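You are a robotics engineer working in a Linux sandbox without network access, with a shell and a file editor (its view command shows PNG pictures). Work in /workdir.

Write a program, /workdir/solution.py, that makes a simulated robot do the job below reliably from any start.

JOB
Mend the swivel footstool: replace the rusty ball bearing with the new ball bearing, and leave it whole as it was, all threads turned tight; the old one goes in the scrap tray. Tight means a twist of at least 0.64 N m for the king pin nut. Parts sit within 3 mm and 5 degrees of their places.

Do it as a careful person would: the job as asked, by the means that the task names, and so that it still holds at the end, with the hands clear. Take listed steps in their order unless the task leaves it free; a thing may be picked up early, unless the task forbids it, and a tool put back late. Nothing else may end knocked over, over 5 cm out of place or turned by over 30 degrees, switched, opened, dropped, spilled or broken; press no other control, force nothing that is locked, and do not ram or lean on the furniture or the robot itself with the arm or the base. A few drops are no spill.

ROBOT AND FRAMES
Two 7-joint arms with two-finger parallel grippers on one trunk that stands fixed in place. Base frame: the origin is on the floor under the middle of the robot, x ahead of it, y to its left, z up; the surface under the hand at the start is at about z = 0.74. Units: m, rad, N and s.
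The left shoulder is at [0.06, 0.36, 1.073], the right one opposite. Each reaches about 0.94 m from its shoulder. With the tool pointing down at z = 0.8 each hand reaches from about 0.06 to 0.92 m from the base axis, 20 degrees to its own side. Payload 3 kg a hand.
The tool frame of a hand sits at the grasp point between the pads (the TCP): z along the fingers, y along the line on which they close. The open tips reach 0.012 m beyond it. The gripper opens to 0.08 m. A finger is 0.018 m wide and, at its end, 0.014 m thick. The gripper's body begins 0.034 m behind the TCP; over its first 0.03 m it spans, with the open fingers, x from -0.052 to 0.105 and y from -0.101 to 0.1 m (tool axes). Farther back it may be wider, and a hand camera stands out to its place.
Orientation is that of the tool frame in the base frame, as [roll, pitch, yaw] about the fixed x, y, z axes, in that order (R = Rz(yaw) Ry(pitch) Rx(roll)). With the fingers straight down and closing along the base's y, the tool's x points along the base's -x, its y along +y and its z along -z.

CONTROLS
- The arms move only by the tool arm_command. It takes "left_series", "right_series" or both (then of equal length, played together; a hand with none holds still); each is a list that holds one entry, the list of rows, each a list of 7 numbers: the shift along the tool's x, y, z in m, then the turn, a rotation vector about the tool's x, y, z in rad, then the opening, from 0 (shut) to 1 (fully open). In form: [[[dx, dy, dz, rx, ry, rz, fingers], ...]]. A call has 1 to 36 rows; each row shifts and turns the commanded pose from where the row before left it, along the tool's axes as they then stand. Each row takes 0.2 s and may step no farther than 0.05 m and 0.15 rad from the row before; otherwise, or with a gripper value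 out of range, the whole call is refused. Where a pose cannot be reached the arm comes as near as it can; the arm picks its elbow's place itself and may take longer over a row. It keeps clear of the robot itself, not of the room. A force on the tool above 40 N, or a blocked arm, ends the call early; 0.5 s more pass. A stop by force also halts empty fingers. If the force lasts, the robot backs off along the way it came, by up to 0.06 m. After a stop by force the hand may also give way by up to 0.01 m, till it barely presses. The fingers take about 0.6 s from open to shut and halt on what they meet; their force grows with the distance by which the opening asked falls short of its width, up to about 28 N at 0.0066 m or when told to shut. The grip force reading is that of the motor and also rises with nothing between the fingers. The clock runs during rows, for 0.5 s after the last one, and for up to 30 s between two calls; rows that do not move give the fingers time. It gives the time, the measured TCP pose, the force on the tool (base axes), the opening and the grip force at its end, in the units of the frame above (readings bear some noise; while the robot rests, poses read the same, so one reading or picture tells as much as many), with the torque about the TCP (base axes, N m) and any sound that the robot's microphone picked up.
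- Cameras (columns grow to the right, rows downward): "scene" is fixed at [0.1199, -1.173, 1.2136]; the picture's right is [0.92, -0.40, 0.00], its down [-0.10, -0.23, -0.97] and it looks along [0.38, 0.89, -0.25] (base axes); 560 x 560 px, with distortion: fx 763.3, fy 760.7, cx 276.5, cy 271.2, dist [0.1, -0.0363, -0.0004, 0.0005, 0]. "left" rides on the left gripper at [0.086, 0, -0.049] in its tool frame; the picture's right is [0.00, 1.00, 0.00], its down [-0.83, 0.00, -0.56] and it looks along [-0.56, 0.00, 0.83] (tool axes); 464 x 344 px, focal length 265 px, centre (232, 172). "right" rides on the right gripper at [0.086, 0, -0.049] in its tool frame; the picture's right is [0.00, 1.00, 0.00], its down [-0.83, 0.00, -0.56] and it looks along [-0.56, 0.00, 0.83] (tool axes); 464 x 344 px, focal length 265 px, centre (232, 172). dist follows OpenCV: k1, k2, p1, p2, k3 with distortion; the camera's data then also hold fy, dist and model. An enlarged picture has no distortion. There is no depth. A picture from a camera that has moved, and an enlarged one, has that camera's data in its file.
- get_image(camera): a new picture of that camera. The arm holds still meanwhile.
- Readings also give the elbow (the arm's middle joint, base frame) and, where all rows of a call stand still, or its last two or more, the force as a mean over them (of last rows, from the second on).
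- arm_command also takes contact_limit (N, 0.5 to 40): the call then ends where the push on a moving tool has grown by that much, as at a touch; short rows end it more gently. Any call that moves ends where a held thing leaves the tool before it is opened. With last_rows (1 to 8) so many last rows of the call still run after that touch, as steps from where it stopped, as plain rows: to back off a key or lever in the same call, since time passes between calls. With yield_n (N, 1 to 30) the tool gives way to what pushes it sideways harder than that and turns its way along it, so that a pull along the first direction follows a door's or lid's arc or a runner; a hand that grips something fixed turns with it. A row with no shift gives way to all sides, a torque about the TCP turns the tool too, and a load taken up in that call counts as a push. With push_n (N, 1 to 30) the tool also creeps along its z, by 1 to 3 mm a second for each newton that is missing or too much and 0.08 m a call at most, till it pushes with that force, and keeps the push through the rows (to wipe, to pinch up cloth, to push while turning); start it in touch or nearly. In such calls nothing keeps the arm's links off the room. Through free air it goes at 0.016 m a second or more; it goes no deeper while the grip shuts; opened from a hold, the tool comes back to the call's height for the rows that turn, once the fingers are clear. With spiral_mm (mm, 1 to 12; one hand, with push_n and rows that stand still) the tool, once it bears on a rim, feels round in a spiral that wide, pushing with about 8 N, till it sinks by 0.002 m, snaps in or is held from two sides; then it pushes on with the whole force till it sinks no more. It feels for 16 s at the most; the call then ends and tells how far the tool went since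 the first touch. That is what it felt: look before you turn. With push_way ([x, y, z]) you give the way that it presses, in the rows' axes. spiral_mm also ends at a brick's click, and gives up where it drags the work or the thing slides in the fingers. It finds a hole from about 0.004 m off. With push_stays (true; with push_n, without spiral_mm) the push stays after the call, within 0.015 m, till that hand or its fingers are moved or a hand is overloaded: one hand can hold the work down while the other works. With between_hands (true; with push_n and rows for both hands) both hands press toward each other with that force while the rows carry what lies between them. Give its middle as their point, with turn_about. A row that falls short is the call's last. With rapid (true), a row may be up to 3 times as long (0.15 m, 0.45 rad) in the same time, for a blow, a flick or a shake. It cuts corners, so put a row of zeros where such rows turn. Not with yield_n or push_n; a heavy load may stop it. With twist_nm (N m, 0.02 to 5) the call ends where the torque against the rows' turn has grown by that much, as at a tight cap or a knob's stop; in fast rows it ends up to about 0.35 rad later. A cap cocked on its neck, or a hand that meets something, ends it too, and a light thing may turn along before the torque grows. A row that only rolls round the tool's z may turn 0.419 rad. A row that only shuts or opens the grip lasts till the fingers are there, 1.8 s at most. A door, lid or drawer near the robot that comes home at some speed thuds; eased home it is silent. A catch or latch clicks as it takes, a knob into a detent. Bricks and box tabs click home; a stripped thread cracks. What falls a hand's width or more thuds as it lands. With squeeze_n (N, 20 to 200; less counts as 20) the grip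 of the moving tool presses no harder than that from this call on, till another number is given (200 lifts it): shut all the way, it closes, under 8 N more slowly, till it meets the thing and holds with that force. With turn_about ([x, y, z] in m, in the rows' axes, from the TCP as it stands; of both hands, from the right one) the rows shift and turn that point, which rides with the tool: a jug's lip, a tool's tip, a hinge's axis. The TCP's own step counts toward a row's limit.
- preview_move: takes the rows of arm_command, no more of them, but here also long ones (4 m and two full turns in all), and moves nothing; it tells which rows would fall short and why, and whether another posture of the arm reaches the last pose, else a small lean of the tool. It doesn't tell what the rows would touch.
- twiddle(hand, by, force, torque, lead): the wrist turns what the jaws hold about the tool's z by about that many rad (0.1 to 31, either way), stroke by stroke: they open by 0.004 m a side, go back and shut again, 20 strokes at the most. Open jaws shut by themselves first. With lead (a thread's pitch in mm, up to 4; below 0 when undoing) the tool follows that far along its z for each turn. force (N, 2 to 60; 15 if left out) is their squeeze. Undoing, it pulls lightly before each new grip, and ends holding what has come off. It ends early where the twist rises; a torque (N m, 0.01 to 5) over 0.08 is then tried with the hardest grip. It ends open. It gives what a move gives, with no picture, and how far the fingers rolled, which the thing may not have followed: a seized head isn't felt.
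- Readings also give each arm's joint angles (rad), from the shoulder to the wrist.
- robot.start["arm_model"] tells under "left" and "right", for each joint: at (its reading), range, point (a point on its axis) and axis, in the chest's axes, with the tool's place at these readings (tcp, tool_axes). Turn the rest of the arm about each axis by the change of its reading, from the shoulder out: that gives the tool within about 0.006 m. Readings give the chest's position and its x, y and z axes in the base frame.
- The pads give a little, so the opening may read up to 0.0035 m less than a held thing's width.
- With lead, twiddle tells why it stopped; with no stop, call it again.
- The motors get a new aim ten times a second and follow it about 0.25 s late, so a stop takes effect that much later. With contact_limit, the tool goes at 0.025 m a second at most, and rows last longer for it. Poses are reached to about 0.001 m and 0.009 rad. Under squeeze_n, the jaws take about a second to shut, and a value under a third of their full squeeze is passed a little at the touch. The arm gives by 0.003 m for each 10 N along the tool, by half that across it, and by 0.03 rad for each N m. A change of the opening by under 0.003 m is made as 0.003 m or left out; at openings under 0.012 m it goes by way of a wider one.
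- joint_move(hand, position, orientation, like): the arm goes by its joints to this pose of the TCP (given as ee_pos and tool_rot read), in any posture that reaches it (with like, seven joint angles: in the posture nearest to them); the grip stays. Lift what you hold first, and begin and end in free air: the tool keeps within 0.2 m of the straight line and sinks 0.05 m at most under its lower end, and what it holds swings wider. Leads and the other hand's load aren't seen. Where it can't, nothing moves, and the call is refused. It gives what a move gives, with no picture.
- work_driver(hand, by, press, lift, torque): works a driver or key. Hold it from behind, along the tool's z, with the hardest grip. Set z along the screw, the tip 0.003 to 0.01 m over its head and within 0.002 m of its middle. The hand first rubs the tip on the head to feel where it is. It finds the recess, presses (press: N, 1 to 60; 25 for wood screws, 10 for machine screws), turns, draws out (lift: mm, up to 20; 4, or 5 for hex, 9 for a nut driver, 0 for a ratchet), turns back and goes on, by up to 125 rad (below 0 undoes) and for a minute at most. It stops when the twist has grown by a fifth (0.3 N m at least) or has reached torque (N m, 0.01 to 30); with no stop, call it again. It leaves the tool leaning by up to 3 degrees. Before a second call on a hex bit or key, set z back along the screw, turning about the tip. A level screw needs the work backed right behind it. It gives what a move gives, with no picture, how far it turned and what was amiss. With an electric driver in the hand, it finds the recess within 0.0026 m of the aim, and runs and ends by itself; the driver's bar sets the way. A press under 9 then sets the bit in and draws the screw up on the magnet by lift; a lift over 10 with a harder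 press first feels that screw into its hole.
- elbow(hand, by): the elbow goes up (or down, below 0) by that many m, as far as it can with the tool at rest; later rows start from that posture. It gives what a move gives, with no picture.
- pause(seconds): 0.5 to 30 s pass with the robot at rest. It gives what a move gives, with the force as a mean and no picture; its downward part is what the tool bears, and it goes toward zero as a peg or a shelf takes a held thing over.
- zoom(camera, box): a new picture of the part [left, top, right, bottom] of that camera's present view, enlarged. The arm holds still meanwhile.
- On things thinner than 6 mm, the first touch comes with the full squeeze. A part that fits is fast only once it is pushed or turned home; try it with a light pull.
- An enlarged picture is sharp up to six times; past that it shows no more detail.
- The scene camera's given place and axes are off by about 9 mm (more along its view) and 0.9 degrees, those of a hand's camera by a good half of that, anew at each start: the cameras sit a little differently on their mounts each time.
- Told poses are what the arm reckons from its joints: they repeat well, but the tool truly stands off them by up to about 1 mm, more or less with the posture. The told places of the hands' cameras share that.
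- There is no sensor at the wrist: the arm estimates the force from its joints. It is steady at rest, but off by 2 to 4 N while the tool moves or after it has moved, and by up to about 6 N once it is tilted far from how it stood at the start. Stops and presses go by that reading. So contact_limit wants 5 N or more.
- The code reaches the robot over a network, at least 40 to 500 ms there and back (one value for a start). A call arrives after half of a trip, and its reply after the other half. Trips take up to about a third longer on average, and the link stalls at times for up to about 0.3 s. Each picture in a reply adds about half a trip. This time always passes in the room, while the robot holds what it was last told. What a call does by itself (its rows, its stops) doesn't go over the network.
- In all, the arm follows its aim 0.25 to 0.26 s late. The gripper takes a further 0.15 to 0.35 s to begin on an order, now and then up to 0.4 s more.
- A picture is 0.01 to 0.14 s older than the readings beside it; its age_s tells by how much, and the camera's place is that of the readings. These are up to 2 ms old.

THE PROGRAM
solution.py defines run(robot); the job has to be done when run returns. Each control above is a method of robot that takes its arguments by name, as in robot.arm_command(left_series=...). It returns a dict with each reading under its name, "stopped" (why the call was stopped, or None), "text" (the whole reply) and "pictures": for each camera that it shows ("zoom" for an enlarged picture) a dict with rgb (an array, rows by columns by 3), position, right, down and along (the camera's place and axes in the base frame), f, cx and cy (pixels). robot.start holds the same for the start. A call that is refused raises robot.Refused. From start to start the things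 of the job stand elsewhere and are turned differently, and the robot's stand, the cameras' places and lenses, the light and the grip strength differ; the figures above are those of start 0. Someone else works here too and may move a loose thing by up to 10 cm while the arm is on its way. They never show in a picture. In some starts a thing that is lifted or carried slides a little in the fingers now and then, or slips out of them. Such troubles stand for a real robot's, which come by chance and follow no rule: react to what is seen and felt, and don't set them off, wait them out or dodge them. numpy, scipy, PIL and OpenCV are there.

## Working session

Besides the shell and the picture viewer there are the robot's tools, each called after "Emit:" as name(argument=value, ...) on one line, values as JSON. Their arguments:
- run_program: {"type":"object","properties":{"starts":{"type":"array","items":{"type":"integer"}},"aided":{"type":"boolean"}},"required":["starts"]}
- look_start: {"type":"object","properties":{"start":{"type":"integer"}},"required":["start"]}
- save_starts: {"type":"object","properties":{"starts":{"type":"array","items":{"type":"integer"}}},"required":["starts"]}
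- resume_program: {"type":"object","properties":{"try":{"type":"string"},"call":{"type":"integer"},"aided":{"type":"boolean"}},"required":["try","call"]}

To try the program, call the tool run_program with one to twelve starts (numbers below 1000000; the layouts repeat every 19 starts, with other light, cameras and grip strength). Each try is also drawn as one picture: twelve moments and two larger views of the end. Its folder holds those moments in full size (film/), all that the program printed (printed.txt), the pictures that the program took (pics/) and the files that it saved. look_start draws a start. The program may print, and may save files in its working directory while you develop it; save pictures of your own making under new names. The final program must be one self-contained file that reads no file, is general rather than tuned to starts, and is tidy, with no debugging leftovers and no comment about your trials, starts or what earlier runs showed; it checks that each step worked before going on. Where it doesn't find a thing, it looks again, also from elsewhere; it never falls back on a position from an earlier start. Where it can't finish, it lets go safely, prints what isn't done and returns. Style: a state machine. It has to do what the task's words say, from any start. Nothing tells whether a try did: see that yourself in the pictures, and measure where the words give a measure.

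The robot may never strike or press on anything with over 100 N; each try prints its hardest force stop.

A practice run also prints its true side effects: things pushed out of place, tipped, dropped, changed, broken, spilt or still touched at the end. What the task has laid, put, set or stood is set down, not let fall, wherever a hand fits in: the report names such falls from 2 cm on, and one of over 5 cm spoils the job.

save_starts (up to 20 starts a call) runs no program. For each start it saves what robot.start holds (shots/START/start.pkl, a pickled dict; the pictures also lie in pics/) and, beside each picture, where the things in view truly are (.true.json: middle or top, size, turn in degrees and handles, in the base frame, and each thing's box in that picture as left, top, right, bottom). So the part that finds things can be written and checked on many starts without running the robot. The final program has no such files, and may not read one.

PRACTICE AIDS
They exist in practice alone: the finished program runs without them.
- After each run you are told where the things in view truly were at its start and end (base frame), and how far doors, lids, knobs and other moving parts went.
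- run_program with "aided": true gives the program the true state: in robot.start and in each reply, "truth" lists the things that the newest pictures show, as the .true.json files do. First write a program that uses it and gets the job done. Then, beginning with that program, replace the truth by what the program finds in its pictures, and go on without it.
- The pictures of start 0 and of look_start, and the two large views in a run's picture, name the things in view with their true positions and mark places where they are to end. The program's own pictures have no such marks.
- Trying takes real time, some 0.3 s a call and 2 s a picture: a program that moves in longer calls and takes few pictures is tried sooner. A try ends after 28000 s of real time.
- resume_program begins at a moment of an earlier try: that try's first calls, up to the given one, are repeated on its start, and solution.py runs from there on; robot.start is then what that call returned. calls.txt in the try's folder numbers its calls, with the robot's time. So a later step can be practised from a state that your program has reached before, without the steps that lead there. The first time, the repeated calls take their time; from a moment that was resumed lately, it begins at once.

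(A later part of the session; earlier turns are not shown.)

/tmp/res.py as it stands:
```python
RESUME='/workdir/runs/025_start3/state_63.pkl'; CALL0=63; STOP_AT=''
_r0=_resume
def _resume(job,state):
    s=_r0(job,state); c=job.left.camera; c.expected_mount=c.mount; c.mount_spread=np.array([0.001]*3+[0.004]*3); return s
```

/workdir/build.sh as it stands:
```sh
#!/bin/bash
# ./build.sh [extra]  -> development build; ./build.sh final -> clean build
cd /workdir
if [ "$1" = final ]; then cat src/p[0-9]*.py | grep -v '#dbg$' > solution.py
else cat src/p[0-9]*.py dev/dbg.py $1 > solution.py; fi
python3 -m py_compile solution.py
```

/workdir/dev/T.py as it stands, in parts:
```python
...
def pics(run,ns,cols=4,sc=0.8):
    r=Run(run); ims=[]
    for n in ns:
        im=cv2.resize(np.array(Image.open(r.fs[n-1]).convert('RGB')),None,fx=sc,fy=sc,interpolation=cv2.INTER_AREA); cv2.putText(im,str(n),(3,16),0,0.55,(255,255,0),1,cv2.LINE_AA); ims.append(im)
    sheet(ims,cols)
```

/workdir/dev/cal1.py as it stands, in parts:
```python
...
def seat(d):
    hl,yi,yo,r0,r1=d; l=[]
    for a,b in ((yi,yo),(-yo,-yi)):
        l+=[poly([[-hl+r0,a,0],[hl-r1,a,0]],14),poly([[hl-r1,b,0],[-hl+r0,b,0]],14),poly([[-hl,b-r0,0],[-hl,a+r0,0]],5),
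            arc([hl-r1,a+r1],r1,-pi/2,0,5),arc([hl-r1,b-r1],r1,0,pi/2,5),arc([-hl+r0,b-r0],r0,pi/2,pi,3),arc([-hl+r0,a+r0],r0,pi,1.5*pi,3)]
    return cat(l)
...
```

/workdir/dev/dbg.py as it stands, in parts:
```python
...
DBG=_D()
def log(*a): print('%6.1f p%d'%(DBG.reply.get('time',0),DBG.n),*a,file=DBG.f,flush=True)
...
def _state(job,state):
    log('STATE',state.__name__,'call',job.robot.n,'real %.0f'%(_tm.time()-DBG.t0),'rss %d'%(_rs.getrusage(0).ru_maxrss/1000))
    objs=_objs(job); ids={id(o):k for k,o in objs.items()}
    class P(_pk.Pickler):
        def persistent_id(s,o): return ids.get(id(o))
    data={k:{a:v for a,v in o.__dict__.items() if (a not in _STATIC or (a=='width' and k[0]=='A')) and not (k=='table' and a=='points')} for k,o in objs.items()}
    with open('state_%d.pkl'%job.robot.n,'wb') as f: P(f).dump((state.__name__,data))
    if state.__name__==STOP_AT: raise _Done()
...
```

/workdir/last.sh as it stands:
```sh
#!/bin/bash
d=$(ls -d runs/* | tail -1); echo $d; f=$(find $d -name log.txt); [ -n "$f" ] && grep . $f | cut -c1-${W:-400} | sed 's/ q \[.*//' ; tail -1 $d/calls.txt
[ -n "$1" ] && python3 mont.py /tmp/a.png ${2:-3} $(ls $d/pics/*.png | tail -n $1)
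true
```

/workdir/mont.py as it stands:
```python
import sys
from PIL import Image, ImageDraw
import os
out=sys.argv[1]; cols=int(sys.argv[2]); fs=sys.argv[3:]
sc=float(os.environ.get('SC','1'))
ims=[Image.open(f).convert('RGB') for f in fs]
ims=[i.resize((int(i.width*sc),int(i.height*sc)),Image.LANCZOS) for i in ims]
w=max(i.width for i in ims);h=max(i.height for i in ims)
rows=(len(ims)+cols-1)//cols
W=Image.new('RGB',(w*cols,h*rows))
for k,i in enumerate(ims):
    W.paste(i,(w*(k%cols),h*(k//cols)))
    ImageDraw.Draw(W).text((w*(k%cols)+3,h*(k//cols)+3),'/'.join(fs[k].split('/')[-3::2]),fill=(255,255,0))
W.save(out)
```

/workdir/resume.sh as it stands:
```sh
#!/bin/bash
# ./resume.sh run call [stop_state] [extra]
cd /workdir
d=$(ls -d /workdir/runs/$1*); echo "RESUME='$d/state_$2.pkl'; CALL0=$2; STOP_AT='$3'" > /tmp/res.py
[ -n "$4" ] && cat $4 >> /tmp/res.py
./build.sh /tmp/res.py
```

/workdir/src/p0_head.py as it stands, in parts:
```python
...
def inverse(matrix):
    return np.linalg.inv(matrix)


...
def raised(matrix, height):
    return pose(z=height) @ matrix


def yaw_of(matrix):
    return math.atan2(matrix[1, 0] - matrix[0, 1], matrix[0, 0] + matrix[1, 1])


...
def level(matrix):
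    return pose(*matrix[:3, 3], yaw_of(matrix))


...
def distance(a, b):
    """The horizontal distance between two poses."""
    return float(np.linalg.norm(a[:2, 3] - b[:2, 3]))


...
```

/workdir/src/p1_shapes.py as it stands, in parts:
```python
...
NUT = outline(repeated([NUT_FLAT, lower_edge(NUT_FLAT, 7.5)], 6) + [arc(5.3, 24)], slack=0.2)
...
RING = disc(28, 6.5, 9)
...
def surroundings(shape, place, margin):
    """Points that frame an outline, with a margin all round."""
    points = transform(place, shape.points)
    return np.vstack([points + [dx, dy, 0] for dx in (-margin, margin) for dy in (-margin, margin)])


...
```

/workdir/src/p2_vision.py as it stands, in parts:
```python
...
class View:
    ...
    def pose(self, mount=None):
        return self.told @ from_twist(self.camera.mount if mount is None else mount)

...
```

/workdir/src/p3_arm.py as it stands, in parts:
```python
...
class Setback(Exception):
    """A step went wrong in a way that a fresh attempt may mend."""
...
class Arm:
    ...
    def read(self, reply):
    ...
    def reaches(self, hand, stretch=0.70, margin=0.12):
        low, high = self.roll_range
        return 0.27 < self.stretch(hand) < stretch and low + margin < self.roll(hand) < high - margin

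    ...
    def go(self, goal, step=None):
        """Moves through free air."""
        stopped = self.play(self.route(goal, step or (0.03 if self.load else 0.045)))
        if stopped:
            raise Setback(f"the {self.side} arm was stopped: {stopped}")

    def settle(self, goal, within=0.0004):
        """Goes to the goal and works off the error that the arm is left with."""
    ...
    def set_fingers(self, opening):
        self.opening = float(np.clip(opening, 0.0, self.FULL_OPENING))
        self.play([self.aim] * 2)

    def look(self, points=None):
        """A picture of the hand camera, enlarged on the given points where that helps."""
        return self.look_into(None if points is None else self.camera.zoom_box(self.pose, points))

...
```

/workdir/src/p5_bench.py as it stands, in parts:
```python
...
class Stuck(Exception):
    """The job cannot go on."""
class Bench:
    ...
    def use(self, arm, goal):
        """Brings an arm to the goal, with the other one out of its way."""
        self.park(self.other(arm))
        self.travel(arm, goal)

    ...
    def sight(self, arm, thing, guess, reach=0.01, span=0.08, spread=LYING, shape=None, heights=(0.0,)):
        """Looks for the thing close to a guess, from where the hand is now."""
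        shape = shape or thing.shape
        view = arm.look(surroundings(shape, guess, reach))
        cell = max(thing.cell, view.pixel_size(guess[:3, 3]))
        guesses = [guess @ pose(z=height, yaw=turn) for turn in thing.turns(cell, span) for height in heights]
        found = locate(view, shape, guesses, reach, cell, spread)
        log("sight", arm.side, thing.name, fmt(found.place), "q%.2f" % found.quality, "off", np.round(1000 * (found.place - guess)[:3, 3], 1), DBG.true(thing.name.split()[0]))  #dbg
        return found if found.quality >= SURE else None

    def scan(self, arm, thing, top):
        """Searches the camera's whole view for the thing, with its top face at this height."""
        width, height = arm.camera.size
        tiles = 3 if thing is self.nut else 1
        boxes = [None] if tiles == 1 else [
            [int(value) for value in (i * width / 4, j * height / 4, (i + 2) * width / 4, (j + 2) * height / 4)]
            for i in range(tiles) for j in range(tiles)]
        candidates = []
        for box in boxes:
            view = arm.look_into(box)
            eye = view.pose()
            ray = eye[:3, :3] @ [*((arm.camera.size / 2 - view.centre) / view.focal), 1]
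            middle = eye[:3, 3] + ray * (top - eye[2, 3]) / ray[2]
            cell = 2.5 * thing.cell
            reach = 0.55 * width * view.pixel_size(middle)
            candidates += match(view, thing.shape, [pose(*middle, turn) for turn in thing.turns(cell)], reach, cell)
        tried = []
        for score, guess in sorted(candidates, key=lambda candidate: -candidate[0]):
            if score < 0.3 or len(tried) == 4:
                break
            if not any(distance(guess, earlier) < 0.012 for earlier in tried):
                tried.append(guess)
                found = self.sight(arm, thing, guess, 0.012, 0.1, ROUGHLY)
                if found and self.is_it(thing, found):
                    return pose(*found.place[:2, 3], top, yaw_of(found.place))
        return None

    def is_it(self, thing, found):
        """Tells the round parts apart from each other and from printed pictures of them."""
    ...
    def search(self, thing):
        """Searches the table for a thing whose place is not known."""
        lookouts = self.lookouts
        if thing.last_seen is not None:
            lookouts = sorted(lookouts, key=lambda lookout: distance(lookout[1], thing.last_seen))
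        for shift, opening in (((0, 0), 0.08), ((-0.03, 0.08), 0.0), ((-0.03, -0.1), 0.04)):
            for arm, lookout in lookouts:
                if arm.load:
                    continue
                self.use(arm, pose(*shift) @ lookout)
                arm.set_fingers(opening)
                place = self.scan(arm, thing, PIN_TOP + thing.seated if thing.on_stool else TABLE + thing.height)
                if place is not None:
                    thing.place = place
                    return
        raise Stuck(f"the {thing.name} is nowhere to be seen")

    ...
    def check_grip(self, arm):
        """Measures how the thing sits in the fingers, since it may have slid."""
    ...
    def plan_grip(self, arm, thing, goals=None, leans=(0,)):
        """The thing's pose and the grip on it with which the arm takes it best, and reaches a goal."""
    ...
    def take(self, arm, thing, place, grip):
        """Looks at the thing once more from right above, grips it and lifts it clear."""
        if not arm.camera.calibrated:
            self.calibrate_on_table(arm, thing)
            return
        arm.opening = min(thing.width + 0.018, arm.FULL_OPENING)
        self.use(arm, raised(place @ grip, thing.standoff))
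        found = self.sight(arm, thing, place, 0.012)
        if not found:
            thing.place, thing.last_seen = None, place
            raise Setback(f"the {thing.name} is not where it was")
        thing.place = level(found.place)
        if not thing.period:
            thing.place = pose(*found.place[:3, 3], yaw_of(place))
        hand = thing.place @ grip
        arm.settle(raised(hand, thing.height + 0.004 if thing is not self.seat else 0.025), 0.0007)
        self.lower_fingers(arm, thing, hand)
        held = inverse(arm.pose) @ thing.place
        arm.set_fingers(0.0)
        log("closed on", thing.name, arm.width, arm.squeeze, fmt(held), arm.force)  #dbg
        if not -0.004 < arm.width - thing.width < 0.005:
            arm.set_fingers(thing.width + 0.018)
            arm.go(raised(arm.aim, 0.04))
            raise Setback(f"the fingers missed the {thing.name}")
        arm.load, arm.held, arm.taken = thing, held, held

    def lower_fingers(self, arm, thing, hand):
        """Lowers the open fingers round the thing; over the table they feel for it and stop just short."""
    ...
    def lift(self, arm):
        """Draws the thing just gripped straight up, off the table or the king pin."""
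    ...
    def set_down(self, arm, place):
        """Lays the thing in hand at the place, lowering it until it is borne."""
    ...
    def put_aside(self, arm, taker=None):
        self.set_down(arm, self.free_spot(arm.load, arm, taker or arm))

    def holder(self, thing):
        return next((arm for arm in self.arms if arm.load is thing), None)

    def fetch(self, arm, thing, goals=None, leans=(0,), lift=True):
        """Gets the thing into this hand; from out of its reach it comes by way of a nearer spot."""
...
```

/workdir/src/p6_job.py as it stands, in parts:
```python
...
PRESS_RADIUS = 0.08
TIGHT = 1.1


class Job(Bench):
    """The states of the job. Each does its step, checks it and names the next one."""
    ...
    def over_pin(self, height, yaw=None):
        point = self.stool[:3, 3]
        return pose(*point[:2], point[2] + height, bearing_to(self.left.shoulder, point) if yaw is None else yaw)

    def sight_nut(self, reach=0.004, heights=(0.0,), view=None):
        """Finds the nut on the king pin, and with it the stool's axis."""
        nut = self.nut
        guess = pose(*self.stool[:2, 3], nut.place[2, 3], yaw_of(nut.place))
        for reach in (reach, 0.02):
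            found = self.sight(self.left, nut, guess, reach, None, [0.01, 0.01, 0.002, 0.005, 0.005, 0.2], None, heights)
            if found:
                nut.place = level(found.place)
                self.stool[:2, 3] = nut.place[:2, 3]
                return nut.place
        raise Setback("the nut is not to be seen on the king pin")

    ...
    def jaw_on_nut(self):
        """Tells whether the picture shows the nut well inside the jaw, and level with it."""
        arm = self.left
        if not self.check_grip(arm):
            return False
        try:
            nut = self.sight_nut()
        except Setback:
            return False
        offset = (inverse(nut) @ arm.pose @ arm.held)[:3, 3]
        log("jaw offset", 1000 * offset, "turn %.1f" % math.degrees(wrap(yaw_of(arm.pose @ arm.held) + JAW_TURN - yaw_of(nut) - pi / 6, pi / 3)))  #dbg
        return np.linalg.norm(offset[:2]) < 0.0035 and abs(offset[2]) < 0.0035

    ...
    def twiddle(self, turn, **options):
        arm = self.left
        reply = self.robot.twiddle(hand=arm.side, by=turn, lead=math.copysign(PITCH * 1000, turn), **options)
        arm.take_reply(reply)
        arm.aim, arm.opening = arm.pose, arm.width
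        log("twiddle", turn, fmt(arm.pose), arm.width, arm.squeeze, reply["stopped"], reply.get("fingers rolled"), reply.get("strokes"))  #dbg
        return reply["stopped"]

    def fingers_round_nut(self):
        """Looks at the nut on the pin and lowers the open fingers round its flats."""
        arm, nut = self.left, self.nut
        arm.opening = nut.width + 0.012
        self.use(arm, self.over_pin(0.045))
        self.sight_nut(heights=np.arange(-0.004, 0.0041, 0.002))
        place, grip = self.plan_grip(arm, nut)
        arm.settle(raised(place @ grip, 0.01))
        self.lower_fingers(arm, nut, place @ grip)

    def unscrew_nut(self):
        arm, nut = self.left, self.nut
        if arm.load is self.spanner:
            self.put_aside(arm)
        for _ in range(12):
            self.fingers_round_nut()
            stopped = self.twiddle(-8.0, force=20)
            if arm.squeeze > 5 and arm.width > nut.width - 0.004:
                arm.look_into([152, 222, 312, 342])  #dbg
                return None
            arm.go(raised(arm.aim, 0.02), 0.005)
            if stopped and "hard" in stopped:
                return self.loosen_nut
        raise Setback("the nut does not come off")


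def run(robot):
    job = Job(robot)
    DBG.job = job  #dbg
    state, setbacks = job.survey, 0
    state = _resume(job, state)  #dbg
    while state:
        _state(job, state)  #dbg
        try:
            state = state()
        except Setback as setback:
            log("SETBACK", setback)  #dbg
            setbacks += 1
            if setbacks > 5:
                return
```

Emit:
resume_program(try="025_start3", call=63, aided=true)

```text
start 3: the program ran to its end; ended at 570 s after 180 calls; force stops 0; side effects: swivel nut is still touched; picture: runs/026_start3/film.png
truly, at the start (base frame, m): footstool base middle [0.606, 0.281, 0.812], turned -8.0 degrees; new ball bearing middle [0.717, 0.013, 0.745], turned -103.0 degrees; seat cross middle [0.606, 0.281, 0.871], turned -8.0 degrees; round wooden seat middle [0.606, 0.281, 0.886], turned -8.0 degrees; swivel scrap top [0.711, -0.14, 0.744], turned -92.0 degrees; spanner middle [0.587, -0.025, 0.745], turned -109.0 degrees; scrap tray middle [0.711, -0.14, 0.752], turned -92.0 degrees
truly, at the end (base frame, m): footstool base middle [0.601, 0.286, 0.812], turned -4.0 degrees; new ball bearing middle [0.717, 0.013, 0.745], turned -103.0 degrees; bearing ring middle [0.601, 0.286, 0.862], turned -12.0 degrees; seat cross middle [0.601, 0.287, 0.871], turned -35.0 degrees; round wooden seat middle [0.552, 0.59, 0.763], turned 25.0 degrees; king pin nut middle [0.601, 0.286, 0.894], turned 38.0 degrees; swivel scrap top [0.711, -0.14, 0.744], turned -92.0 degrees; spanner middle [0.816, 0.519, 0.745], turned -167.0 degrees; leaflet middle [0.9, -0.04, 0.873], turned -90.0 degrees
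```

```bash
cd /workdir; W=260 ./last.sh
```

```text
runs/026_start3
   0.0 p0 STATE study_nut call 63 real 67 rss 91
 110.3 p1 sight left nut (604.6 282.9 885.0|-7.5° t0.3) q0.86 off [-1.1  0.2  0.9] TRUE(606 281 880 -8.0° tilt 0)
 114.9 p1 nut felt at 0.8845999999999999 seen at 0.8850388270502832
 118.0 p2 sight left nut (604.3 282.9 885.1|-7.7° t0.5) q0.84 off [-0.3 -0.   0.5] TRUE(606 281 880 -8.0° tilt 0)
 122.2 p3 sight left nut (605.8 283.4 884.4|-7.7° t0.1) q0.82 off [ 1.1  0.5 -0.2] TRUE(606 281 880 -8.0° tilt 0)
 126.4 p4 sight left nut (606.2 282.5 884.9|-7.7° t0.6) q0.91 off [ 0.6 -0.2  0.3] TRUE(606 281 880 -8.0° tilt 0)
 128.9 p5 sight left nut (605.0 282.3 884.0|-7.7° t0.3) q0.95 off [-0.6 -0.2 -0.6] TRUE(606 281 880 -8.0° tilt 0)
 133.2 p6 sight left nut (606.2 282.8 885.9|-7.8° t0.4) q0.89 off [0.5 0.3 1.3] TRUE(606 281 880 -8.0° tilt 0)
 137.4 p7 sight left nut (605.8 282.8 884.7|-7.7° t0.6) q0.98 off [0.1 0.3 0.1] TRUE(606 281 880 -8.0° tilt 0)
 140.8 p8 sight left nut (605.8 281.9 885.2|-7.6° t0.3) q0.82 off [ 0.  -0.7  0.6] TRUE(606 281 880 -8.0° tilt 0)
 140.8 p8 calibrated left [  2.14   0.82   8.21  -7.    -7.59 -13.28] (605.7 282.6 884.6|-7.5° t0.1) [0.76, 0.82, 0.79, 0.96, 0.87, 0.98, 0.81]
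 140.8 p8 STATE loosen_nut call 84 real 108 rss 113
 146.6 p9 sight left cross (605.6 283.1 875.6|-39.8° t0.1) q0.95 off [-0.2  0.5 -0. ] TRUE(606 282 871 -40.0° tilt 0)
 152.2 p10 sight left spanner (558.2 -110.7 747.2|-108.9° t0.2) q0.89 off [2.6 0.4 0.8] TRUE(587 -25 745 -109.0° tilt 1)
 158.4 p10 lowered True -2.1
 161.6 p10 closed on spanner 0.018 29.8 (-66.0 -1.7 -6.0|179.9° t0.1) [ 0.3 -0.4  0.5]
 171.7 p11 grip spanner (-67.9 -1.4 -5.7|180.0° t1.6) q0.97 slide [-2.1  0.4  2.1] -1.5° w 0.018 TRUE(643 366 916 -113.0° tilt 3)
 171.7 p12 sight left nut (605.9 282.7 884.8|52.5° t0.0) q0.89 off [0.2 0.1 0.2] TRUE(606 281 880 -8.0° tilt 0)
 174.5 p13 grip spanner (-67.9 -1.4 -5.8|179.9° t1.8) q0.97 slide [ 0.  -0.1  0.2] -0.2° w 0.018 TRUE(647 391 898 -113.0° tilt 1)
 185.3 p13 weave 10.6 [-2.1  1.1 -0.9]
 187.6 p13 jaw in 1.0 [-2.3  2.4 -0.8]
 187.6 p14 grip spanner (-68.0 -1.4 -5.3|179.9° t1.8) q0.99 slide [-0.1 -0.1  0.5] 0.1° w 0.018 TRUE(643 368 882 -113.0° tilt 1)
 187.6 p15 sight left nut (605.6 282.8 884.6|52.5° t0.0) q0.98 off [-0.3  0.1 -0.1] TRUE(606 281 880 -8.0° tilt 0)
 187.6 p15 jaw offset [0.78 0.8  0.91] turn -0.6
 197.3 p15 steady True (552.7 222.4 890.0|49.6° t38.0) (554.3 221.7 890.6|49.6° t38.0) 0.5714057246730787
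 219.1 p15 twists [-0.06  0.82  1.11  1.06  1.15  1.3   1.11  1.07  1.04  0.96  0.8   0.51  0.34  0.16] to 40.0° right [-1.3 -2.6 15.8]
 220.4 p16 grip spanner (-66.0 -0.2 -1.9|180.0° t2.1) q0.98 slide [ 2.2  1.3 -1.3] 3.9° w 0.0184 TRUE(582 375 880 -78.0° tilt 3)
 220.4 p17 sight left nut (600.8 285.8 884.7|86.6° t0.0) q1.00 off [-4.8  3.   0.1] TRUE(602 284 880 26.0° tilt 0)
 220.4 p17 jaw offset [-0.99  0.92  3.62] turn 1.8
 229.6 p17 SETBACK the jaw came off the nut
 229.6 p17 STATE loosen_nut call 137 real 329 rss 113
 240.7 p18 grip spanner (-66.1 -1.4 -1.4|179.6° t2.6) q0.92 slide [-0.  -1.5 -0.2] 0.5° w 0.0184 TRUE(673 346 913 -138.0° tilt 2)
 240.7 p19 sight left nut (601.0 286.0 884.7|146.8° t0.0) q0.82 off [0.2 0.2 0. ] TRUE(602 284 880 27.0° tilt 0)
 243.2 p20 grip spanner (-66.0 -1.4 -1.5|179.6° t2.6) q0.95 slide [0.  0.  0.1] -0.1° w 0.0184 TRUE(684 368 898 -138.0° tilt 2)
 255.4 p20 weave 11.0 [-0.6  0.2 -1.8]
 257.8 p20 jaw in 0.5 [-0.5  1.9 -2. ]
 257.8 p21 grip spanner (-66.0 -1.6 -0.7|179.7° t3.3) q0.91 slide [ 0.  -0.1 -0.1] 0.8° w 0.018 TRUE(671 347 883 -138.0° tilt 1)
 257.8 p22 sight left nut (600.7 285.7 884.9|-153.3° t0.2) q0.98 off [-0.3 -0.3  0.2] TRUE(602 284 880 27.0° tilt 0)
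 257.8 p22 jaw offset [-0.94 -0.18  1.23] turn -0.1
 267.5 p22 steady True (555.1 220.9 889.9|49.7° t38.1) (554.3 221.7 890.6|49.6° t38.0) 0.5714057246730787
 289.3 p22 twists [0.13 0.14 0.11 0.1  0.1  0.18 0.2  0.07 0.14 0.15 0.11 0.12 0.03 0.19] to 40.0° right [-1.7 -4.9 15.7]
 290.8 p23 grip spanner (-65.9 -1.1 0.7|179.5° t4.4) q0.93 slide [0.1 0.3 0.1] 1.1° w 0.0184 TRUE(619 376 882 -101.0° tilt 1)
 290.8 p24 sight left nut (600.7 285.9 885.0|-116.5° t0.1) q0.99 off [-0.   0.2  0.1] TRUE(602 285 880 64.0° tilt 0)
 290.8 p24 jaw offset [ 0.75 -0.49  2.32] turn 0.1
 300.1 p24 STATE unscrew_nut call 181 real 516 rss 113
 311.9 p25 grip spanner (-65.8 -1.4 1.4|179.5° t6.1) q0.95 slide [ 0.  -0.4 -1.2] 1.6° w 0.018 TRUE(816 518 781 -167.0° tilt 2)
 316.4 p25 set down spanner True 1.7 (725.8 500.2 746.4|-168.5° t0.0)
 321.8 p26 sight left spanner (727.8 499.8 745.9|-167.6° t0.4) q0.77 off [ 0.6  0.4 -0.5] TRUE(816 519 745 -167.0° tilt 1)
 327.8 p27 sight left nut (600.3 285.9 885.5|-56.4° t0.2) q0.91 off [-0.4  0.   0.5] TRUE(602 285 880 64.0° tilt 0)
 339.2 p27 lowered False -0.2
 376.1 p27 twiddle -8.0 (601.8 284.4 893.3|71.8° t0.3) 0.0263 0.0 None -7.994 4
 383.8 p28 sight left nut (600.5 286.3 887.6|-18.2° t0.2) q0.86 off [0.2 0.4 2. ] TRUE(602 285 882 162.0° tilt 0)
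 393.9 p28 lowered False 0.0
 431.8 p28 twiddle -8.0 (600.6 285.7 895.9|110.6° t0.2) 0.0263 0.2 None -7.994 4
 440.5 p29 sight left nut (599.8 286.6 889.3|20.7° t0.1) q0.81 off [-0.7  0.4  1.7] TRUE(601 285 884 -99.0° tilt 0)
 446.1 p29 lowered False 0.0
 483.0 p29 twiddle -8.0 (600.9 285.0 898.0|89.2° t0.3) 0.0263 0.1 None -7.994 4
 491.8 p30 sight left nut (599.6 287.0 891.3|59.1° t0.2) q0.84 off [-0.2  0.4  2. ] TRUE(601 286 886 -1.0° tilt 0)
 496.8 p30 lowered False 0.1
 534.2 p30 twiddle -8.0 (600.6 285.2 900.0|67.7° t0.3) 0.0263 0.1 None -7.994 4
 542.0 p31 sight left nut (599.6 286.8 893.2|97.7° t0.2) q0.89 off [ 0.  -0.3  2. ] TRUE(601 286 888 98.0° tilt 0)
 546.8 p31 lowered False -0.3
 569.1 p31 left STOP it has come off its thread and is still held (601.4 285.6 905.2|127.9° t0.0) [-0.6  0.  -0.1]
 569.1 p31 twiddle -8.0 (601.4 285.6 905.2|127.9° t0.0) 0.0166 17.0 it has come off its thread and is still held -5.236 3
 569.1 p32 END real 1004
243 569.4 s zoom
```

```bash
cd /workdir; python3 - <<'E'
def sub(f,a,b):
    s=open(f).read(); assert a in s,(f,a); open(f,'w').write(s.replace(a,b))
s=open('src/p6_job.py').read()
s=s[:s.index('    def unscrew_nut(self):')]
s+='''    def unscrew_nut(self):
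        """Spins the loosened nut off with the fingers and lays it aside."""
        arm, nut = self.left, self.nut
        if arm.load is self.spanner:
            self.put_aside(arm)
        if nut.on_stool and not arm.load:
            before = self.fingers_round_nut()
            stopped = self.twiddle(-8.0 if before < 0.001 else -16.0, force=20)
            if arm.squeeze > 5 and abs(arm.width - nut.width) < 0.004:
                arm.load, arm.opening = nut, 0.0
                arm.held = arm.taken = inverse(nut.grips[0])
            else:
                arm.go(raised(arm.aim, 0.02), 0.005)
                if self.nut_height(before + 0.002) < before + 0.001:
                    self.setback("the nut does not follow the fingers")
                    return self.loosen_nut
                return self.unscrew_nut
        if arm.load:
            self.lift(arm)
            self.put_aside(arm)
        return self.strip_pin

    # ---- the bearing

    def strip_pin(self):
        """Takes the cross, the ring and the rusty bearing off the king pin, one at a time."""
        arm = self.left
        if not arm.load:
            arm.opening = 0.06  #dbg
            self.use(arm, self.over_pin(0.06)); arm.look(surroundings(RING, self.stool, 0.02)); arm.look(surroundings(NUT, self.stool, 0.005))  #dbg
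            thing = next((thing for thing in (self.cross, self.ring, self.rusty) if thing.on_stool), None)
            if thing is None:
                return self.scrap_bearing
            self.fetch(arm, thing)
        self.put_aside(arm, self.carrier(self.rusty, self.tray_places())[0] if arm.load is self.rusty else arm)
        return self.strip_pin

    def tray_places(self):
        """Places on the tray's floor, turned so that the fingers open along its length."""
        floor = raised(self.tray.place, TRAY_FLOOR + self.rusty.height - self.tray.height)
        return [floor @ pose(yaw=way + turn) for turn in (0, -0.3, 0.3) for way in (-pi / 2, pi / 2)]

    def scrap_bearing(self):
        rusty, tray = self.rusty, self.tray
        if tray.place is None:
            self.search(tray)
        arm, place = self.carrier(rusty, self.tray_places())
        self.fetch(arm, rusty)
        self.use(arm, raised(place @ inverse(arm.held), 0.13))
        self.confirm(arm, tray)
        self.set_down(arm, self.carrier(rusty, self.tray_places())[1])
        if rusty.place is None or distance(rusty.place, tray.place) > 0.025:
            raise Setback("the rusty bearing is not seen in the tray")
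        return self.stack_pin

    def stack_pin(self):
        arm = self.left
        self.fetch(arm, self.new)
        self.use(arm, self.over_pin(0.06))
        self.check_grip(arm)
        arm.look(surroundings(RING, self.stool, 0.02)); arm.look(surroundings(NUT, self.stool, 0.005))  #dbg
        return None

    def setback(self, reason):
        log("SETBACK", reason)  #dbg
        self.setbacks += 1
        if self.setbacks > 8:
            raise Stuck(reason)


def run(robot):
    job = Job(robot)
    job.setbacks = 0
    DBG.job = job  #dbg
    state = job.survey
    state = _resume(job, state)  #dbg
    while state:
        _state(job, state)  #dbg
        try:
            state = state()
        except Setback as setback:
            job.setback(setback)
'''
open('src/p6_job.py','w').write(s)
f='src/p6_job.py'
sub(f,'''        """Looks at the nut on the pin and lowers the open fingers round its flats."""
        arm, nut = self.left, self.nut
        arm.opening = nut.width + 0.012
        self.use(arm, self.over_pin(0.045))
        self.sight_nut(heights=np.arange(-0.004, 0.0041, 0.002))
        place, grip = self.plan_grip(arm, nut)
        arm.settle(raised(place @ grip, 0.01))
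        self.lower_fingers(arm, nut, place @ grip)
''','''        """Lowers the open fingers round the nut's flats; gives its height over its seat."""
        arm, nut = self.left, self.nut
        height = self.nut_height(nut.place[2, 3] - self.stool[2, 3])
        place, grip = self.plan_grip(arm, nut)
        arm.settle(raised(place @ grip, 0.01))
        self.lower_fingers(arm, nut, place @ grip)
        return height
''')
sub(f,'''    def fingers_round_nut(self):''','''    def nut_height(self, expected):
        """Measures how far the nut stands over its seat on the king pin."""
        arm, nut = self.left, self.nut
        arm.opening = nut.width + 0.012
        self.use(arm, self.over_pin(0.045))
        nut.place[2, 3] = self.stool[2, 3] + expected
        self.sight_nut(heights=np.arange(-0.004, 0.0041, 0.002))
        return nut.place[2, 3] - self.stool[2, 3]

    def fingers_round_nut(self):''')
sub(f,'''                nut.place = level(found.place)
                self.stool[:2, 3] = nut.place[:2, 3]
''','''                nut.place = level(found.place)
                self.follow_stool(nut.place)
''')
sub(f,'''    def sight_nut(self, reach=0.004, heights=(0.0,), view=None):''','''    def follow_stool(self, axis):
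        """Notes where the king pin, with all that is on it, now stands."""
        self.stool[:2, 3] = axis[:2, 3]
        for thing in self.things:
            if thing.on_stool and thing.place is not None:
                thing.place[:2, 3] = axis[:2, 3]

    def sight_nut(self, reach=0.004, heights=(0.0,)):''')
sub(f,'abs(offset[2]) < 0.0035','abs(offset[2]) < 0.0045')
sub(f,'TIGHT = 1.1\n','TIGHT = 1.05\nTRAY_FLOOR = 0.004\n')
f='src/p5_bench.py'
sub(f,'''    def scan(self, arm, thing, top):''','''    def confirm(self, arm, thing):
        """Makes sure that the thing is still where it was, and notes its exact place."""
        found = self.sight(arm, thing, thing.place, 0.015)
        if not found:
            thing.place, thing.last_seen = None, thing.place
            raise Setback(f"the {thing.name} is not where it was")
        thing.place = pose(*found.place[:3, 3], yaw_of(found.place if thing.period else thing.place))

    def scan(self, arm, thing, top):''')
sub(f,'''        found = self.sight(arm, thing, place, 0.012)
        if not found:
            thing.place, thing.last_seen = None, place
            raise Setback(f"the {thing.name} is not where it was")
        thing.place = level(found.place)
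        if not thing.period:
            thing.place = pose(*found.place[:3, 3], yaw_of(place))
''','''        thing.place = place
        self.confirm(arm, thing)
''')
sub(f,'''                if arm.load:
                    continue
                self.use(arm, pose(*shift) @ lookout)
                arm.set_fingers(opening)
''','''                if not arm.load:
                    arm.opening = opening
                self.use(arm, pose(*shift) @ lookout)
''')
sub(f,'''    def holder(self, thing):''','''    def carrier(self, thing, places):
        """An arm that can lay the thing at one of the places, and the first such place."""
        for arm in sorted(self.arms, key=lambda arm: arm.load is not thing):
            grips = [inverse(arm.held)] if arm.load is thing else thing.grips
            for place in places:
                if any(arm.reaches(place @ grip) and arm.reaches(raised(place @ grip, 0.2)) for grip in grips):
                    return arm, place
        raise Stuck(f"the place for the {thing.name} is out of reach")

    def holder(self, thing):''')
sub(f,'''        log("sight", arm.side,''','''        if not thing.period and found.edges: self.is_it(thing, found)  #dbg
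        log("sight", arm.side,''')
E
./resume.sh 026 181
```

```text
(no output)
```

Emit:
resume_program(try="026_start3", call=181, aided=true)

```text
start 3: the program ran to its end; ended at 791 s after 192 calls; force stops 0; side effects: swivel bearing is still touched; picture: runs/027_start3/film.png
truly, at the start (base frame, m): footstool base middle [0.606, 0.281, 0.812], turned -8.0 degrees; new ball bearing middle [0.717, 0.013, 0.745], turned -103.0 degrees; seat cross middle [0.606, 0.281, 0.871], turned -8.0 degrees; round wooden seat middle [0.606, 0.281, 0.886], turned -8.0 degrees; swivel scrap top [0.711, -0.14, 0.744], turned -92.0 degrees; spanner middle [0.587, -0.025, 0.745], turned -109.0 degrees; scrap tray middle [0.711, -0.14, 0.752], turned -92.0 degrees
truly, at the end (base frame, m): footstool base middle [0.602, 0.287, 0.812], turned -4.0 degrees; new ball bearing middle [0.601, 0.286, 0.936], turned -90.0 degrees; bearing ring middle [0.504, 0.079, 0.744], turned -33.0 degrees; seat cross middle [0.369, 0.169, 0.744], turned -77.0 degrees; round wooden seat middle [0.552, 0.59, 0.763], turned 25.0 degrees; rusty ball bearing middle [0.711, -0.141, 0.749], turned -80.0 degrees; swivel scrap top [0.711, -0.14, 0.744], turned -92.0 degrees; spanner middle [0.816, 0.519, 0.745], turned -167.0 degrees
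```

```bash
cd /workdir; W=220 ./last.sh
```

```text
runs/027_start3
   0.0 p0 STATE unscrew_nut call 181 real 424 rss 89
 312.1 p1 grip spanner (-65.8 -1.4 1.4|179.5° t6.0) q0.97 slide [ 0.  -0.3 -1.1] 1.6° w 0.018 TRUE(816 518 781 -168.0° tilt 2)
 316.6 p1 set down spanner True 1.8 (725.8 500.2 746.4|-168.5° t0.0)
 321.8 p2 sight left spanner (727.3 499.7 746.1|-167.8° t0.4) q0.82 off [ 0.5 -0.4 -0.3] TRUE(816 519 745 -167.0° tilt 1)
 327.8 p3 sight left nut (600.4 285.9 885.7|-116.4° t0.3) q0.90 off [-0.3  0.   0.7] TRUE(602 285 880 64.0° tilt 0)
 334.3 p3 lowered False -0.2
 398.4 p3 twiddle -16.0 (601.6 284.5 895.6|124.3° t0.1) 0.0263 0.1 None -15.184 6
 408.1 p4 sight left nut (600.4 286.1 889.2|-85.7° t0.2) q0.87 off [0.  0.2 1.6] TRUE(602 285 884 -146.0° tilt 0)
 408.1 p4 STATE unscrew_nut call 206 real 608 rss 101
 410.3 p5 sight left nut (600.5 286.1 889.1|-25.7° t0.2) q0.87 off [ 0.1 -0.  -0.1] TRUE(602 285 884 -146.0° tilt 0)
 416.0 p5 lowered False 0.5
 479.9 p5 twiddle -16.0 (601.4 285.1 899.9|124.1° t0.7) 0.0263 0.1 None -14.661 6
 489.0 p6 sight left nut (600.4 286.6 892.6|-25.9° t0.1) q0.83 off [-0.1  0.5  1.5] TRUE(602 285 887 -26.0° tilt 0)
 489.0 p6 STATE unscrew_nut call 217 real 778 rss 101
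 491.3 p7 sight left nut (600.3 286.6 892.8|-25.9° t0.2) q0.91 off [-0.1  0.   0.2] TRUE(602 285 887 -26.0° tilt 0)
 496.2 p7 lowered False 0.4
 518.4 p7 left STOP it has come off its thread and is still held (601.7 286.2 904.6|124.2° t0.4) [-1.4 -0.3 -0.4]
 518.4 p7 twiddle -16.0 (601.7 286.2 904.6|124.2° t0.4) 0.0166 16.5 it has come off its thread and is still held -5.236 3
 528.4 p8 grip nut (-3.5 1.6 -6.5|-29.8° t1.7) q0.97 slide [-3.3  1.7 -0.7] 1.7° w 0.0162 TRUE(399 379 780 154.0° tilt 1)
 532.5 p8 set down nut True 3.4 (400.0 380.0 747.5|-26.6° t0.0)
 537.4 p9 sight left nut (401.8 378.9 750.0|-26.4° t0.2) q0.98 off [ 3.1 -0.1  2.5] TRUE(403 378 744 154.0° tilt 0)
 537.4 p9 STATE strip_pin call 232 real 872 rss 101
 546.8 p12 sight left cross (601.3 287.6 876.0|-35.4° t0.1) q0.95 off [1.1 1.  0.4] TRUE(602 287 871 -36.0° tilt 0)
 551.5 p12 lowered False 0.6
 553.9 p12 closed on cross 0.0515 28.8 (0.1 0.3 -5.6|-44.6° t0.1) [-1.2  0.7  4. ]
 564.0 p13 grip cross (0.2 1.6 -6.3|-44.6° t0.1) q0.65 slide [ 0.1  1.3 -0.7] 0.2° w 0.0511 TRUE(370 170 783 -77.0° tilt 0)
 569.3 p13 set down cross True 0.3 (370.3 170.2 748.0|-76.1° t0.0)
 575.4 p14 sight left cross (369.0 169.8 748.5|-76.6° t0.2) q0.95 off [-1.2 -0.3  0.5] TRUE(369 169 744 -77.0° tilt 0)
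 575.4 p14 STATE strip_pin call 252 real 932 rss 107
 583.0 p17 tint ring 0.062736034 -0.104845524 [-0.03 -0.01] [-0.09  0.1 ] [180.06 186.39 184.8 ]
 583.0 p17 sight left ring (601.6 287.7 868.1|-10.3° t0.2) q0.90 off [1.4 1.1 0.9] TRUE(717 13 745 -103.0° tilt 0) TRUE(602 286 862 -12.0° tilt 0) TRUE(602 286 853 -7.0° tilt 0)
 588.9 p17 lowered False 0.3
 590.8 p17 closed on ring 0.0554 29.1 (-0.1 0.1 -4.8|0.1° t0.3) [-1.6  0.9  4.8]
 600.9 p18 grip ring (-0.2 1.6 -5.0|0.1° t0.9) q1.00 slide [-0.1  1.6 -0.2] -0.1° w 0.0554 TRUE(717 13 745 -103.0° tilt 0) TRUE(505 81 783 -33.0° tilt 1)
 605.4 p18 set down ring True 0.9 (505.0 80.1 749.0|-32.1° t0.0)
 610.0 p19 tint ring 0.057195902 -0.10091972 [-0.04 -0.01] [-0.09  0.09] [170.2  177.33 175.08]
 610.0 p19 sight left ring (503.7 80.3 749.9|-32.2° t0.2) q0.88 off [-1.   0.4  0.9] TRUE(717 13 745 -103.0° tilt 0) TRUE(504 79 744 -33.0° tilt 0)
 610.0 p19 STATE strip_pin call 273 real 978 rss 107
 617.1 p22 tint rusty bearing 0.49285102 -0.3564396 [ 0.41 -0.26] [-0.08  0.09] [102.69  66.69  49.97]
 617.1 p22 sight left rusty bearing (602.8 288.3 857.1|-9.8° t0.6) q0.45 off [ 2.5  1.7 -1.1] TRUE(602 287 853 -7.0° tilt 0)
 617.1 p22 SETBACK the rusty bearing is not where it was
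 617.1 p22 STATE strip_pin call 279 real 987 rss 107
 624.7 p26 tint rusty bearing 0.46665215 -0.35097337 [ 0.42 -0.27] [-0.05  0.09] [122.79  78.22  57.97]
 624.7 p26 sight left rusty bearing (602.4 287.5 857.7|-0.0° t0.1) q0.85 off [ 0.5  0.1 -0.3] TRUE(602 287 853 -7.0° tilt 0)
 624.7 p26 tint rusty bearing 0.46665215 -0.35097337 [ 0.42 -0.27] [-0.05  0.09] [122.79  78.22  57.97]
 629.5 p27 tint rusty bearing 0.51040936 -0.37188292 [ 0.41 -0.27] [-0.1   0.11] [99.75 64.88 47.8 ]
 629.5 p27 sight left rusty bearing (601.7 288.2 857.8|-15.0° t0.1) q0.66 off [-0.7  0.7 -0.2] TRUE(602 287 853 -7.0° tilt 0)
 634.3 p27 lowered False 0.4
 636.7 p27 closed on rusty bearing 0.049 28.9 (0.3 -0.2 -3.9|-0.1° t0.2) [ 0.4 -3.1  1.9]
 647.9 p28 grip rusty bearing (0.1 1.6 -4.0|-0.1° t0.2) q0.74 slide [-0.2  1.7 -0.1] 0.1° w 0.0486 TRUE(445 -25 785 -35.0° tilt 0)
 652.8 p28 set down rusty bearing True -0.4 (445.1 -25.4 750.0|-45.1° t0.0)
 657.7 p29 tint rusty bearing 0.5404818 -0.3925979 [ 0.42 -0.28] [-0.12  0.11] [102.53  64.38  46.46]
 657.7 p29 sight left rusty bearing (443.7 -25.3 749.7|-44.9° t0.2) q0.91 off [-1.1 -0.3 -0.3] TRUE(444 -26 745 -34.0° tilt 0)
 657.7 p29 STATE strip_pin call 303 real 1037 rss 115
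 663.5 p31 STATE scrap_bearing call 307 real 1045 rss 115
 672.1 p32 tint rusty bearing 0.53062034 -0.3736205 [ 0.44 -0.3 ] [-0.09  0.08] [125.95  78.85  56.43]
 672.1 p32 sight right rusty bearing (443.4 -25.0 742.6|-44.9° t0.8) q0.91 off [-0.3  0.4 -7.1] TRUE(444 -26 745 -34.0° tilt 0)
 675.3 p33 tint rusty bearing 0.5361452 -0.38597155 [ 0.43 -0.29] [-0.1   0.09] [126.69  79.09  57.75]
 675.3 p33 sight right rusty bearing (442.9 -24.6 748.3|-51.8° t0.4) q0.90 off [ 2.2  2.8 -1.2] TRUE(444 -26 745 -34.0° tilt 0)
 679.1 p34 tint rusty bearing 0.5286925 -0.37839174 [ 0.44 -0.3 ] [-0.09  0.08] [122.03  77.13  56.25]
 679.1 p34 sight right rusty bearing (445.7 -25.8 749.5|-49.5° t0.4) q0.94 off [ 0.9  2.4 -0.1] TRUE(444 -26 745 -34.0° tilt 0)
 682.5 p35 tint rusty bearing 0.54635954 -0.38114095 [ 0.43 -0.28] [-0.11  0.1 ] [135.28  85.31  62.56]
 682.5 p35 sight right rusty bearing (444.2 -26.3 749.4|-49.2° t1.0) q0.99 off [ 0.4  0.1 -0.2] TRUE(444 -26 745 -34.0° tilt 0)
 685.9 p36 tint rusty bearing 0.55934525 -0.39486527 [ 0.44 -0.28] [-0.12  0.11] [125.31  78.19  56.82]
 685.9 p36 sight right rusty bearing (444.2 -26.9 750.3|-50.1° t0.3) q1.00 off [ 0.4 -0.5  0.7] TRUE(444 -26 745 -34.0° tilt 0)
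 690.1 p37 tint rusty bearing 0.5269544 -0.3858757 [ 0.43 -0.3 ] [-0.1   0.09] [133.11  84.1   60.32]
 690.1 p37 sight right rusty bearing (443.9 -26.3 748.1|-49.2° t1.5) q1.00 off [-0.   0.1 -1.5] TRUE(444 -26 745 -34.0° tilt 0)
 690.1 p37 calibrated right [ -2.73  -1.62  -4.67 -13.95   4.03   0.12] (443.9 -26.4 749.6|-45.1° t0.2) [0.82, 0.83, 0.86, 0.87, 1.0, 0.97]
 695.1 p38 tint rusty bearing 0.527071 -0.36473513 [ 0.43 -0.29] [-0.09  0.08] [128.83  80.03  58.13]
 695.1 p38 sight right rusty bearing (443.8 -26.2 749.4|44.8° t0.2) q0.85 off [-0.1  0.2 -0.2] TRUE(444 -26 745 -34.0° tilt 0)
 700.2 p38 lowered True -0.6
 703.6 p38 closed on rusty bearing 0.0486 28.9 (-0.2 0.2 -4.2|-0.0° t0.2) [ 0.9 -0.5 -0.7]
 713.0 p39 sight right tray (710.5 -140.2 765.6|89.1° t0.5) q0.84 off [ 2.4 -2.4  0.6] TRUE(711 -140 752 -92.0° tilt 0)
 715.4 p40 grip rusty bearing (-0.3 0.0 -3.8|-0.0° t0.4) q0.77 slide [-0.1 -0.2  0.4] -0.2° w 0.0486 TRUE(711 -141 791 -80.0° tilt 0)
 721.0 p40 set down rusty bearing True -1.0 (710.5 -140.2 754.6|-0.9° t0.0)
 725.8 p41 tint rusty bearing 0.4969933 -0.23784614 [ 0.43 -0.3 ] [-0.07 -0.06] [106.09  65.44  47.84]
 725.8 p41 sight right rusty bearing (710.9 -140.6 753.5|-1.1° t0.2) q0.86 off [ 0.  -0.1 -1.1] TRUE(711 -141 749 -80.0° tilt 0)
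 725.8 p41 STATE stack_pin call 341 real 1116 rss 115
 739.2 p42 tint new bearing 0.38621902 -1.0280974 [ 0.25 -0.9 ] [-0.14  0.12] [133.45 102.25  36.71]
 739.2 p42 sight left new bearing (715.9 14.3 749.7|0.3° t0.1) q0.86 off [ 3.1 -0.6 -0.3] TRUE(717 13 745 -103.0° tilt 0)
 746.2 p42 SETBACK the fingers came down on top of the new bearing
 746.2 p42 STATE stack_pin call 350 real 1136 rss 115
 747.6 p43 tint new bearing -0.0023992062 0.0070724487 [-0.14  0.13] [-0.14  0.12] [ 88.13 103.09 118.81]
 747.6 p43 sight left new bearing (728.9 13.6 749.7|0.0° t0.0) q0.00 off [13.  -0.7 -0. ] TRUE(736 71 745 -113.0° tilt 0)
 747.6 p43 SETBACK the new bearing is not where it was
 747.6 p43 STATE stack_pin call 352 real 1139 rss 115
 759.6 p45 tint new bearing 0.07918143 -0.19831777 [ 0.02 -0.13] [-0.06  0.07] [245.99 240.7  210.28]
 759.6 p45 sight right new bearing (735.5 71.8 750.9|-0.0° t0.3) q0.82 off [ 0.  -1.   0.9] TRUE(736 71 745 -113.0° tilt 0)
 759.6 p45 tint new bearing 0.07918143 -0.19831777 [ 0.02 -0.13] [-0.06  0.07] [245.99 240.7  210.28]
 770.5 p46 tint new bearing 0.3932643 -1.0471021 [ 0.24 -0.92] [-0.15  0.13] [128.96  98.8   34.68]
 770.5 p46 sight left new bearing (735.7 72.1 749.7|-30.3° t0.2) q0.87 off [ 0.2  0.3 -0.3] TRUE(736 71 745 -113.0° tilt 0)
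 777.1 p46 lowered True -1.0
 780.8 p46 closed on new bearing 0.049 28.6 (-0.3 0.2 -3.6|0.3° t0.1) [-0.7 -0.1  1.4]
 788.6 p47 grip new bearing (0.2 1.6 -3.7|0.3° t0.2) q0.78 slide [ 0.5  1.4 -0.1] -0.0° w 0.049 TRUE(601 286 937 -90.0° tilt 0)
 788.6 p49 END real 1182
373 790.4 s zoom
```

```bash
cd /workdir; cat > /tmp/t.py <<'E'
exec(open('/workdir/dev/T.py').read())
pics('027_start3',[8,9,10,11,13,15,16,18,20,21,22,28,30,31,41,47,48,49,45,46],5,0.85)
E
python3 /tmp/t.py
```

```text
(no output)
```

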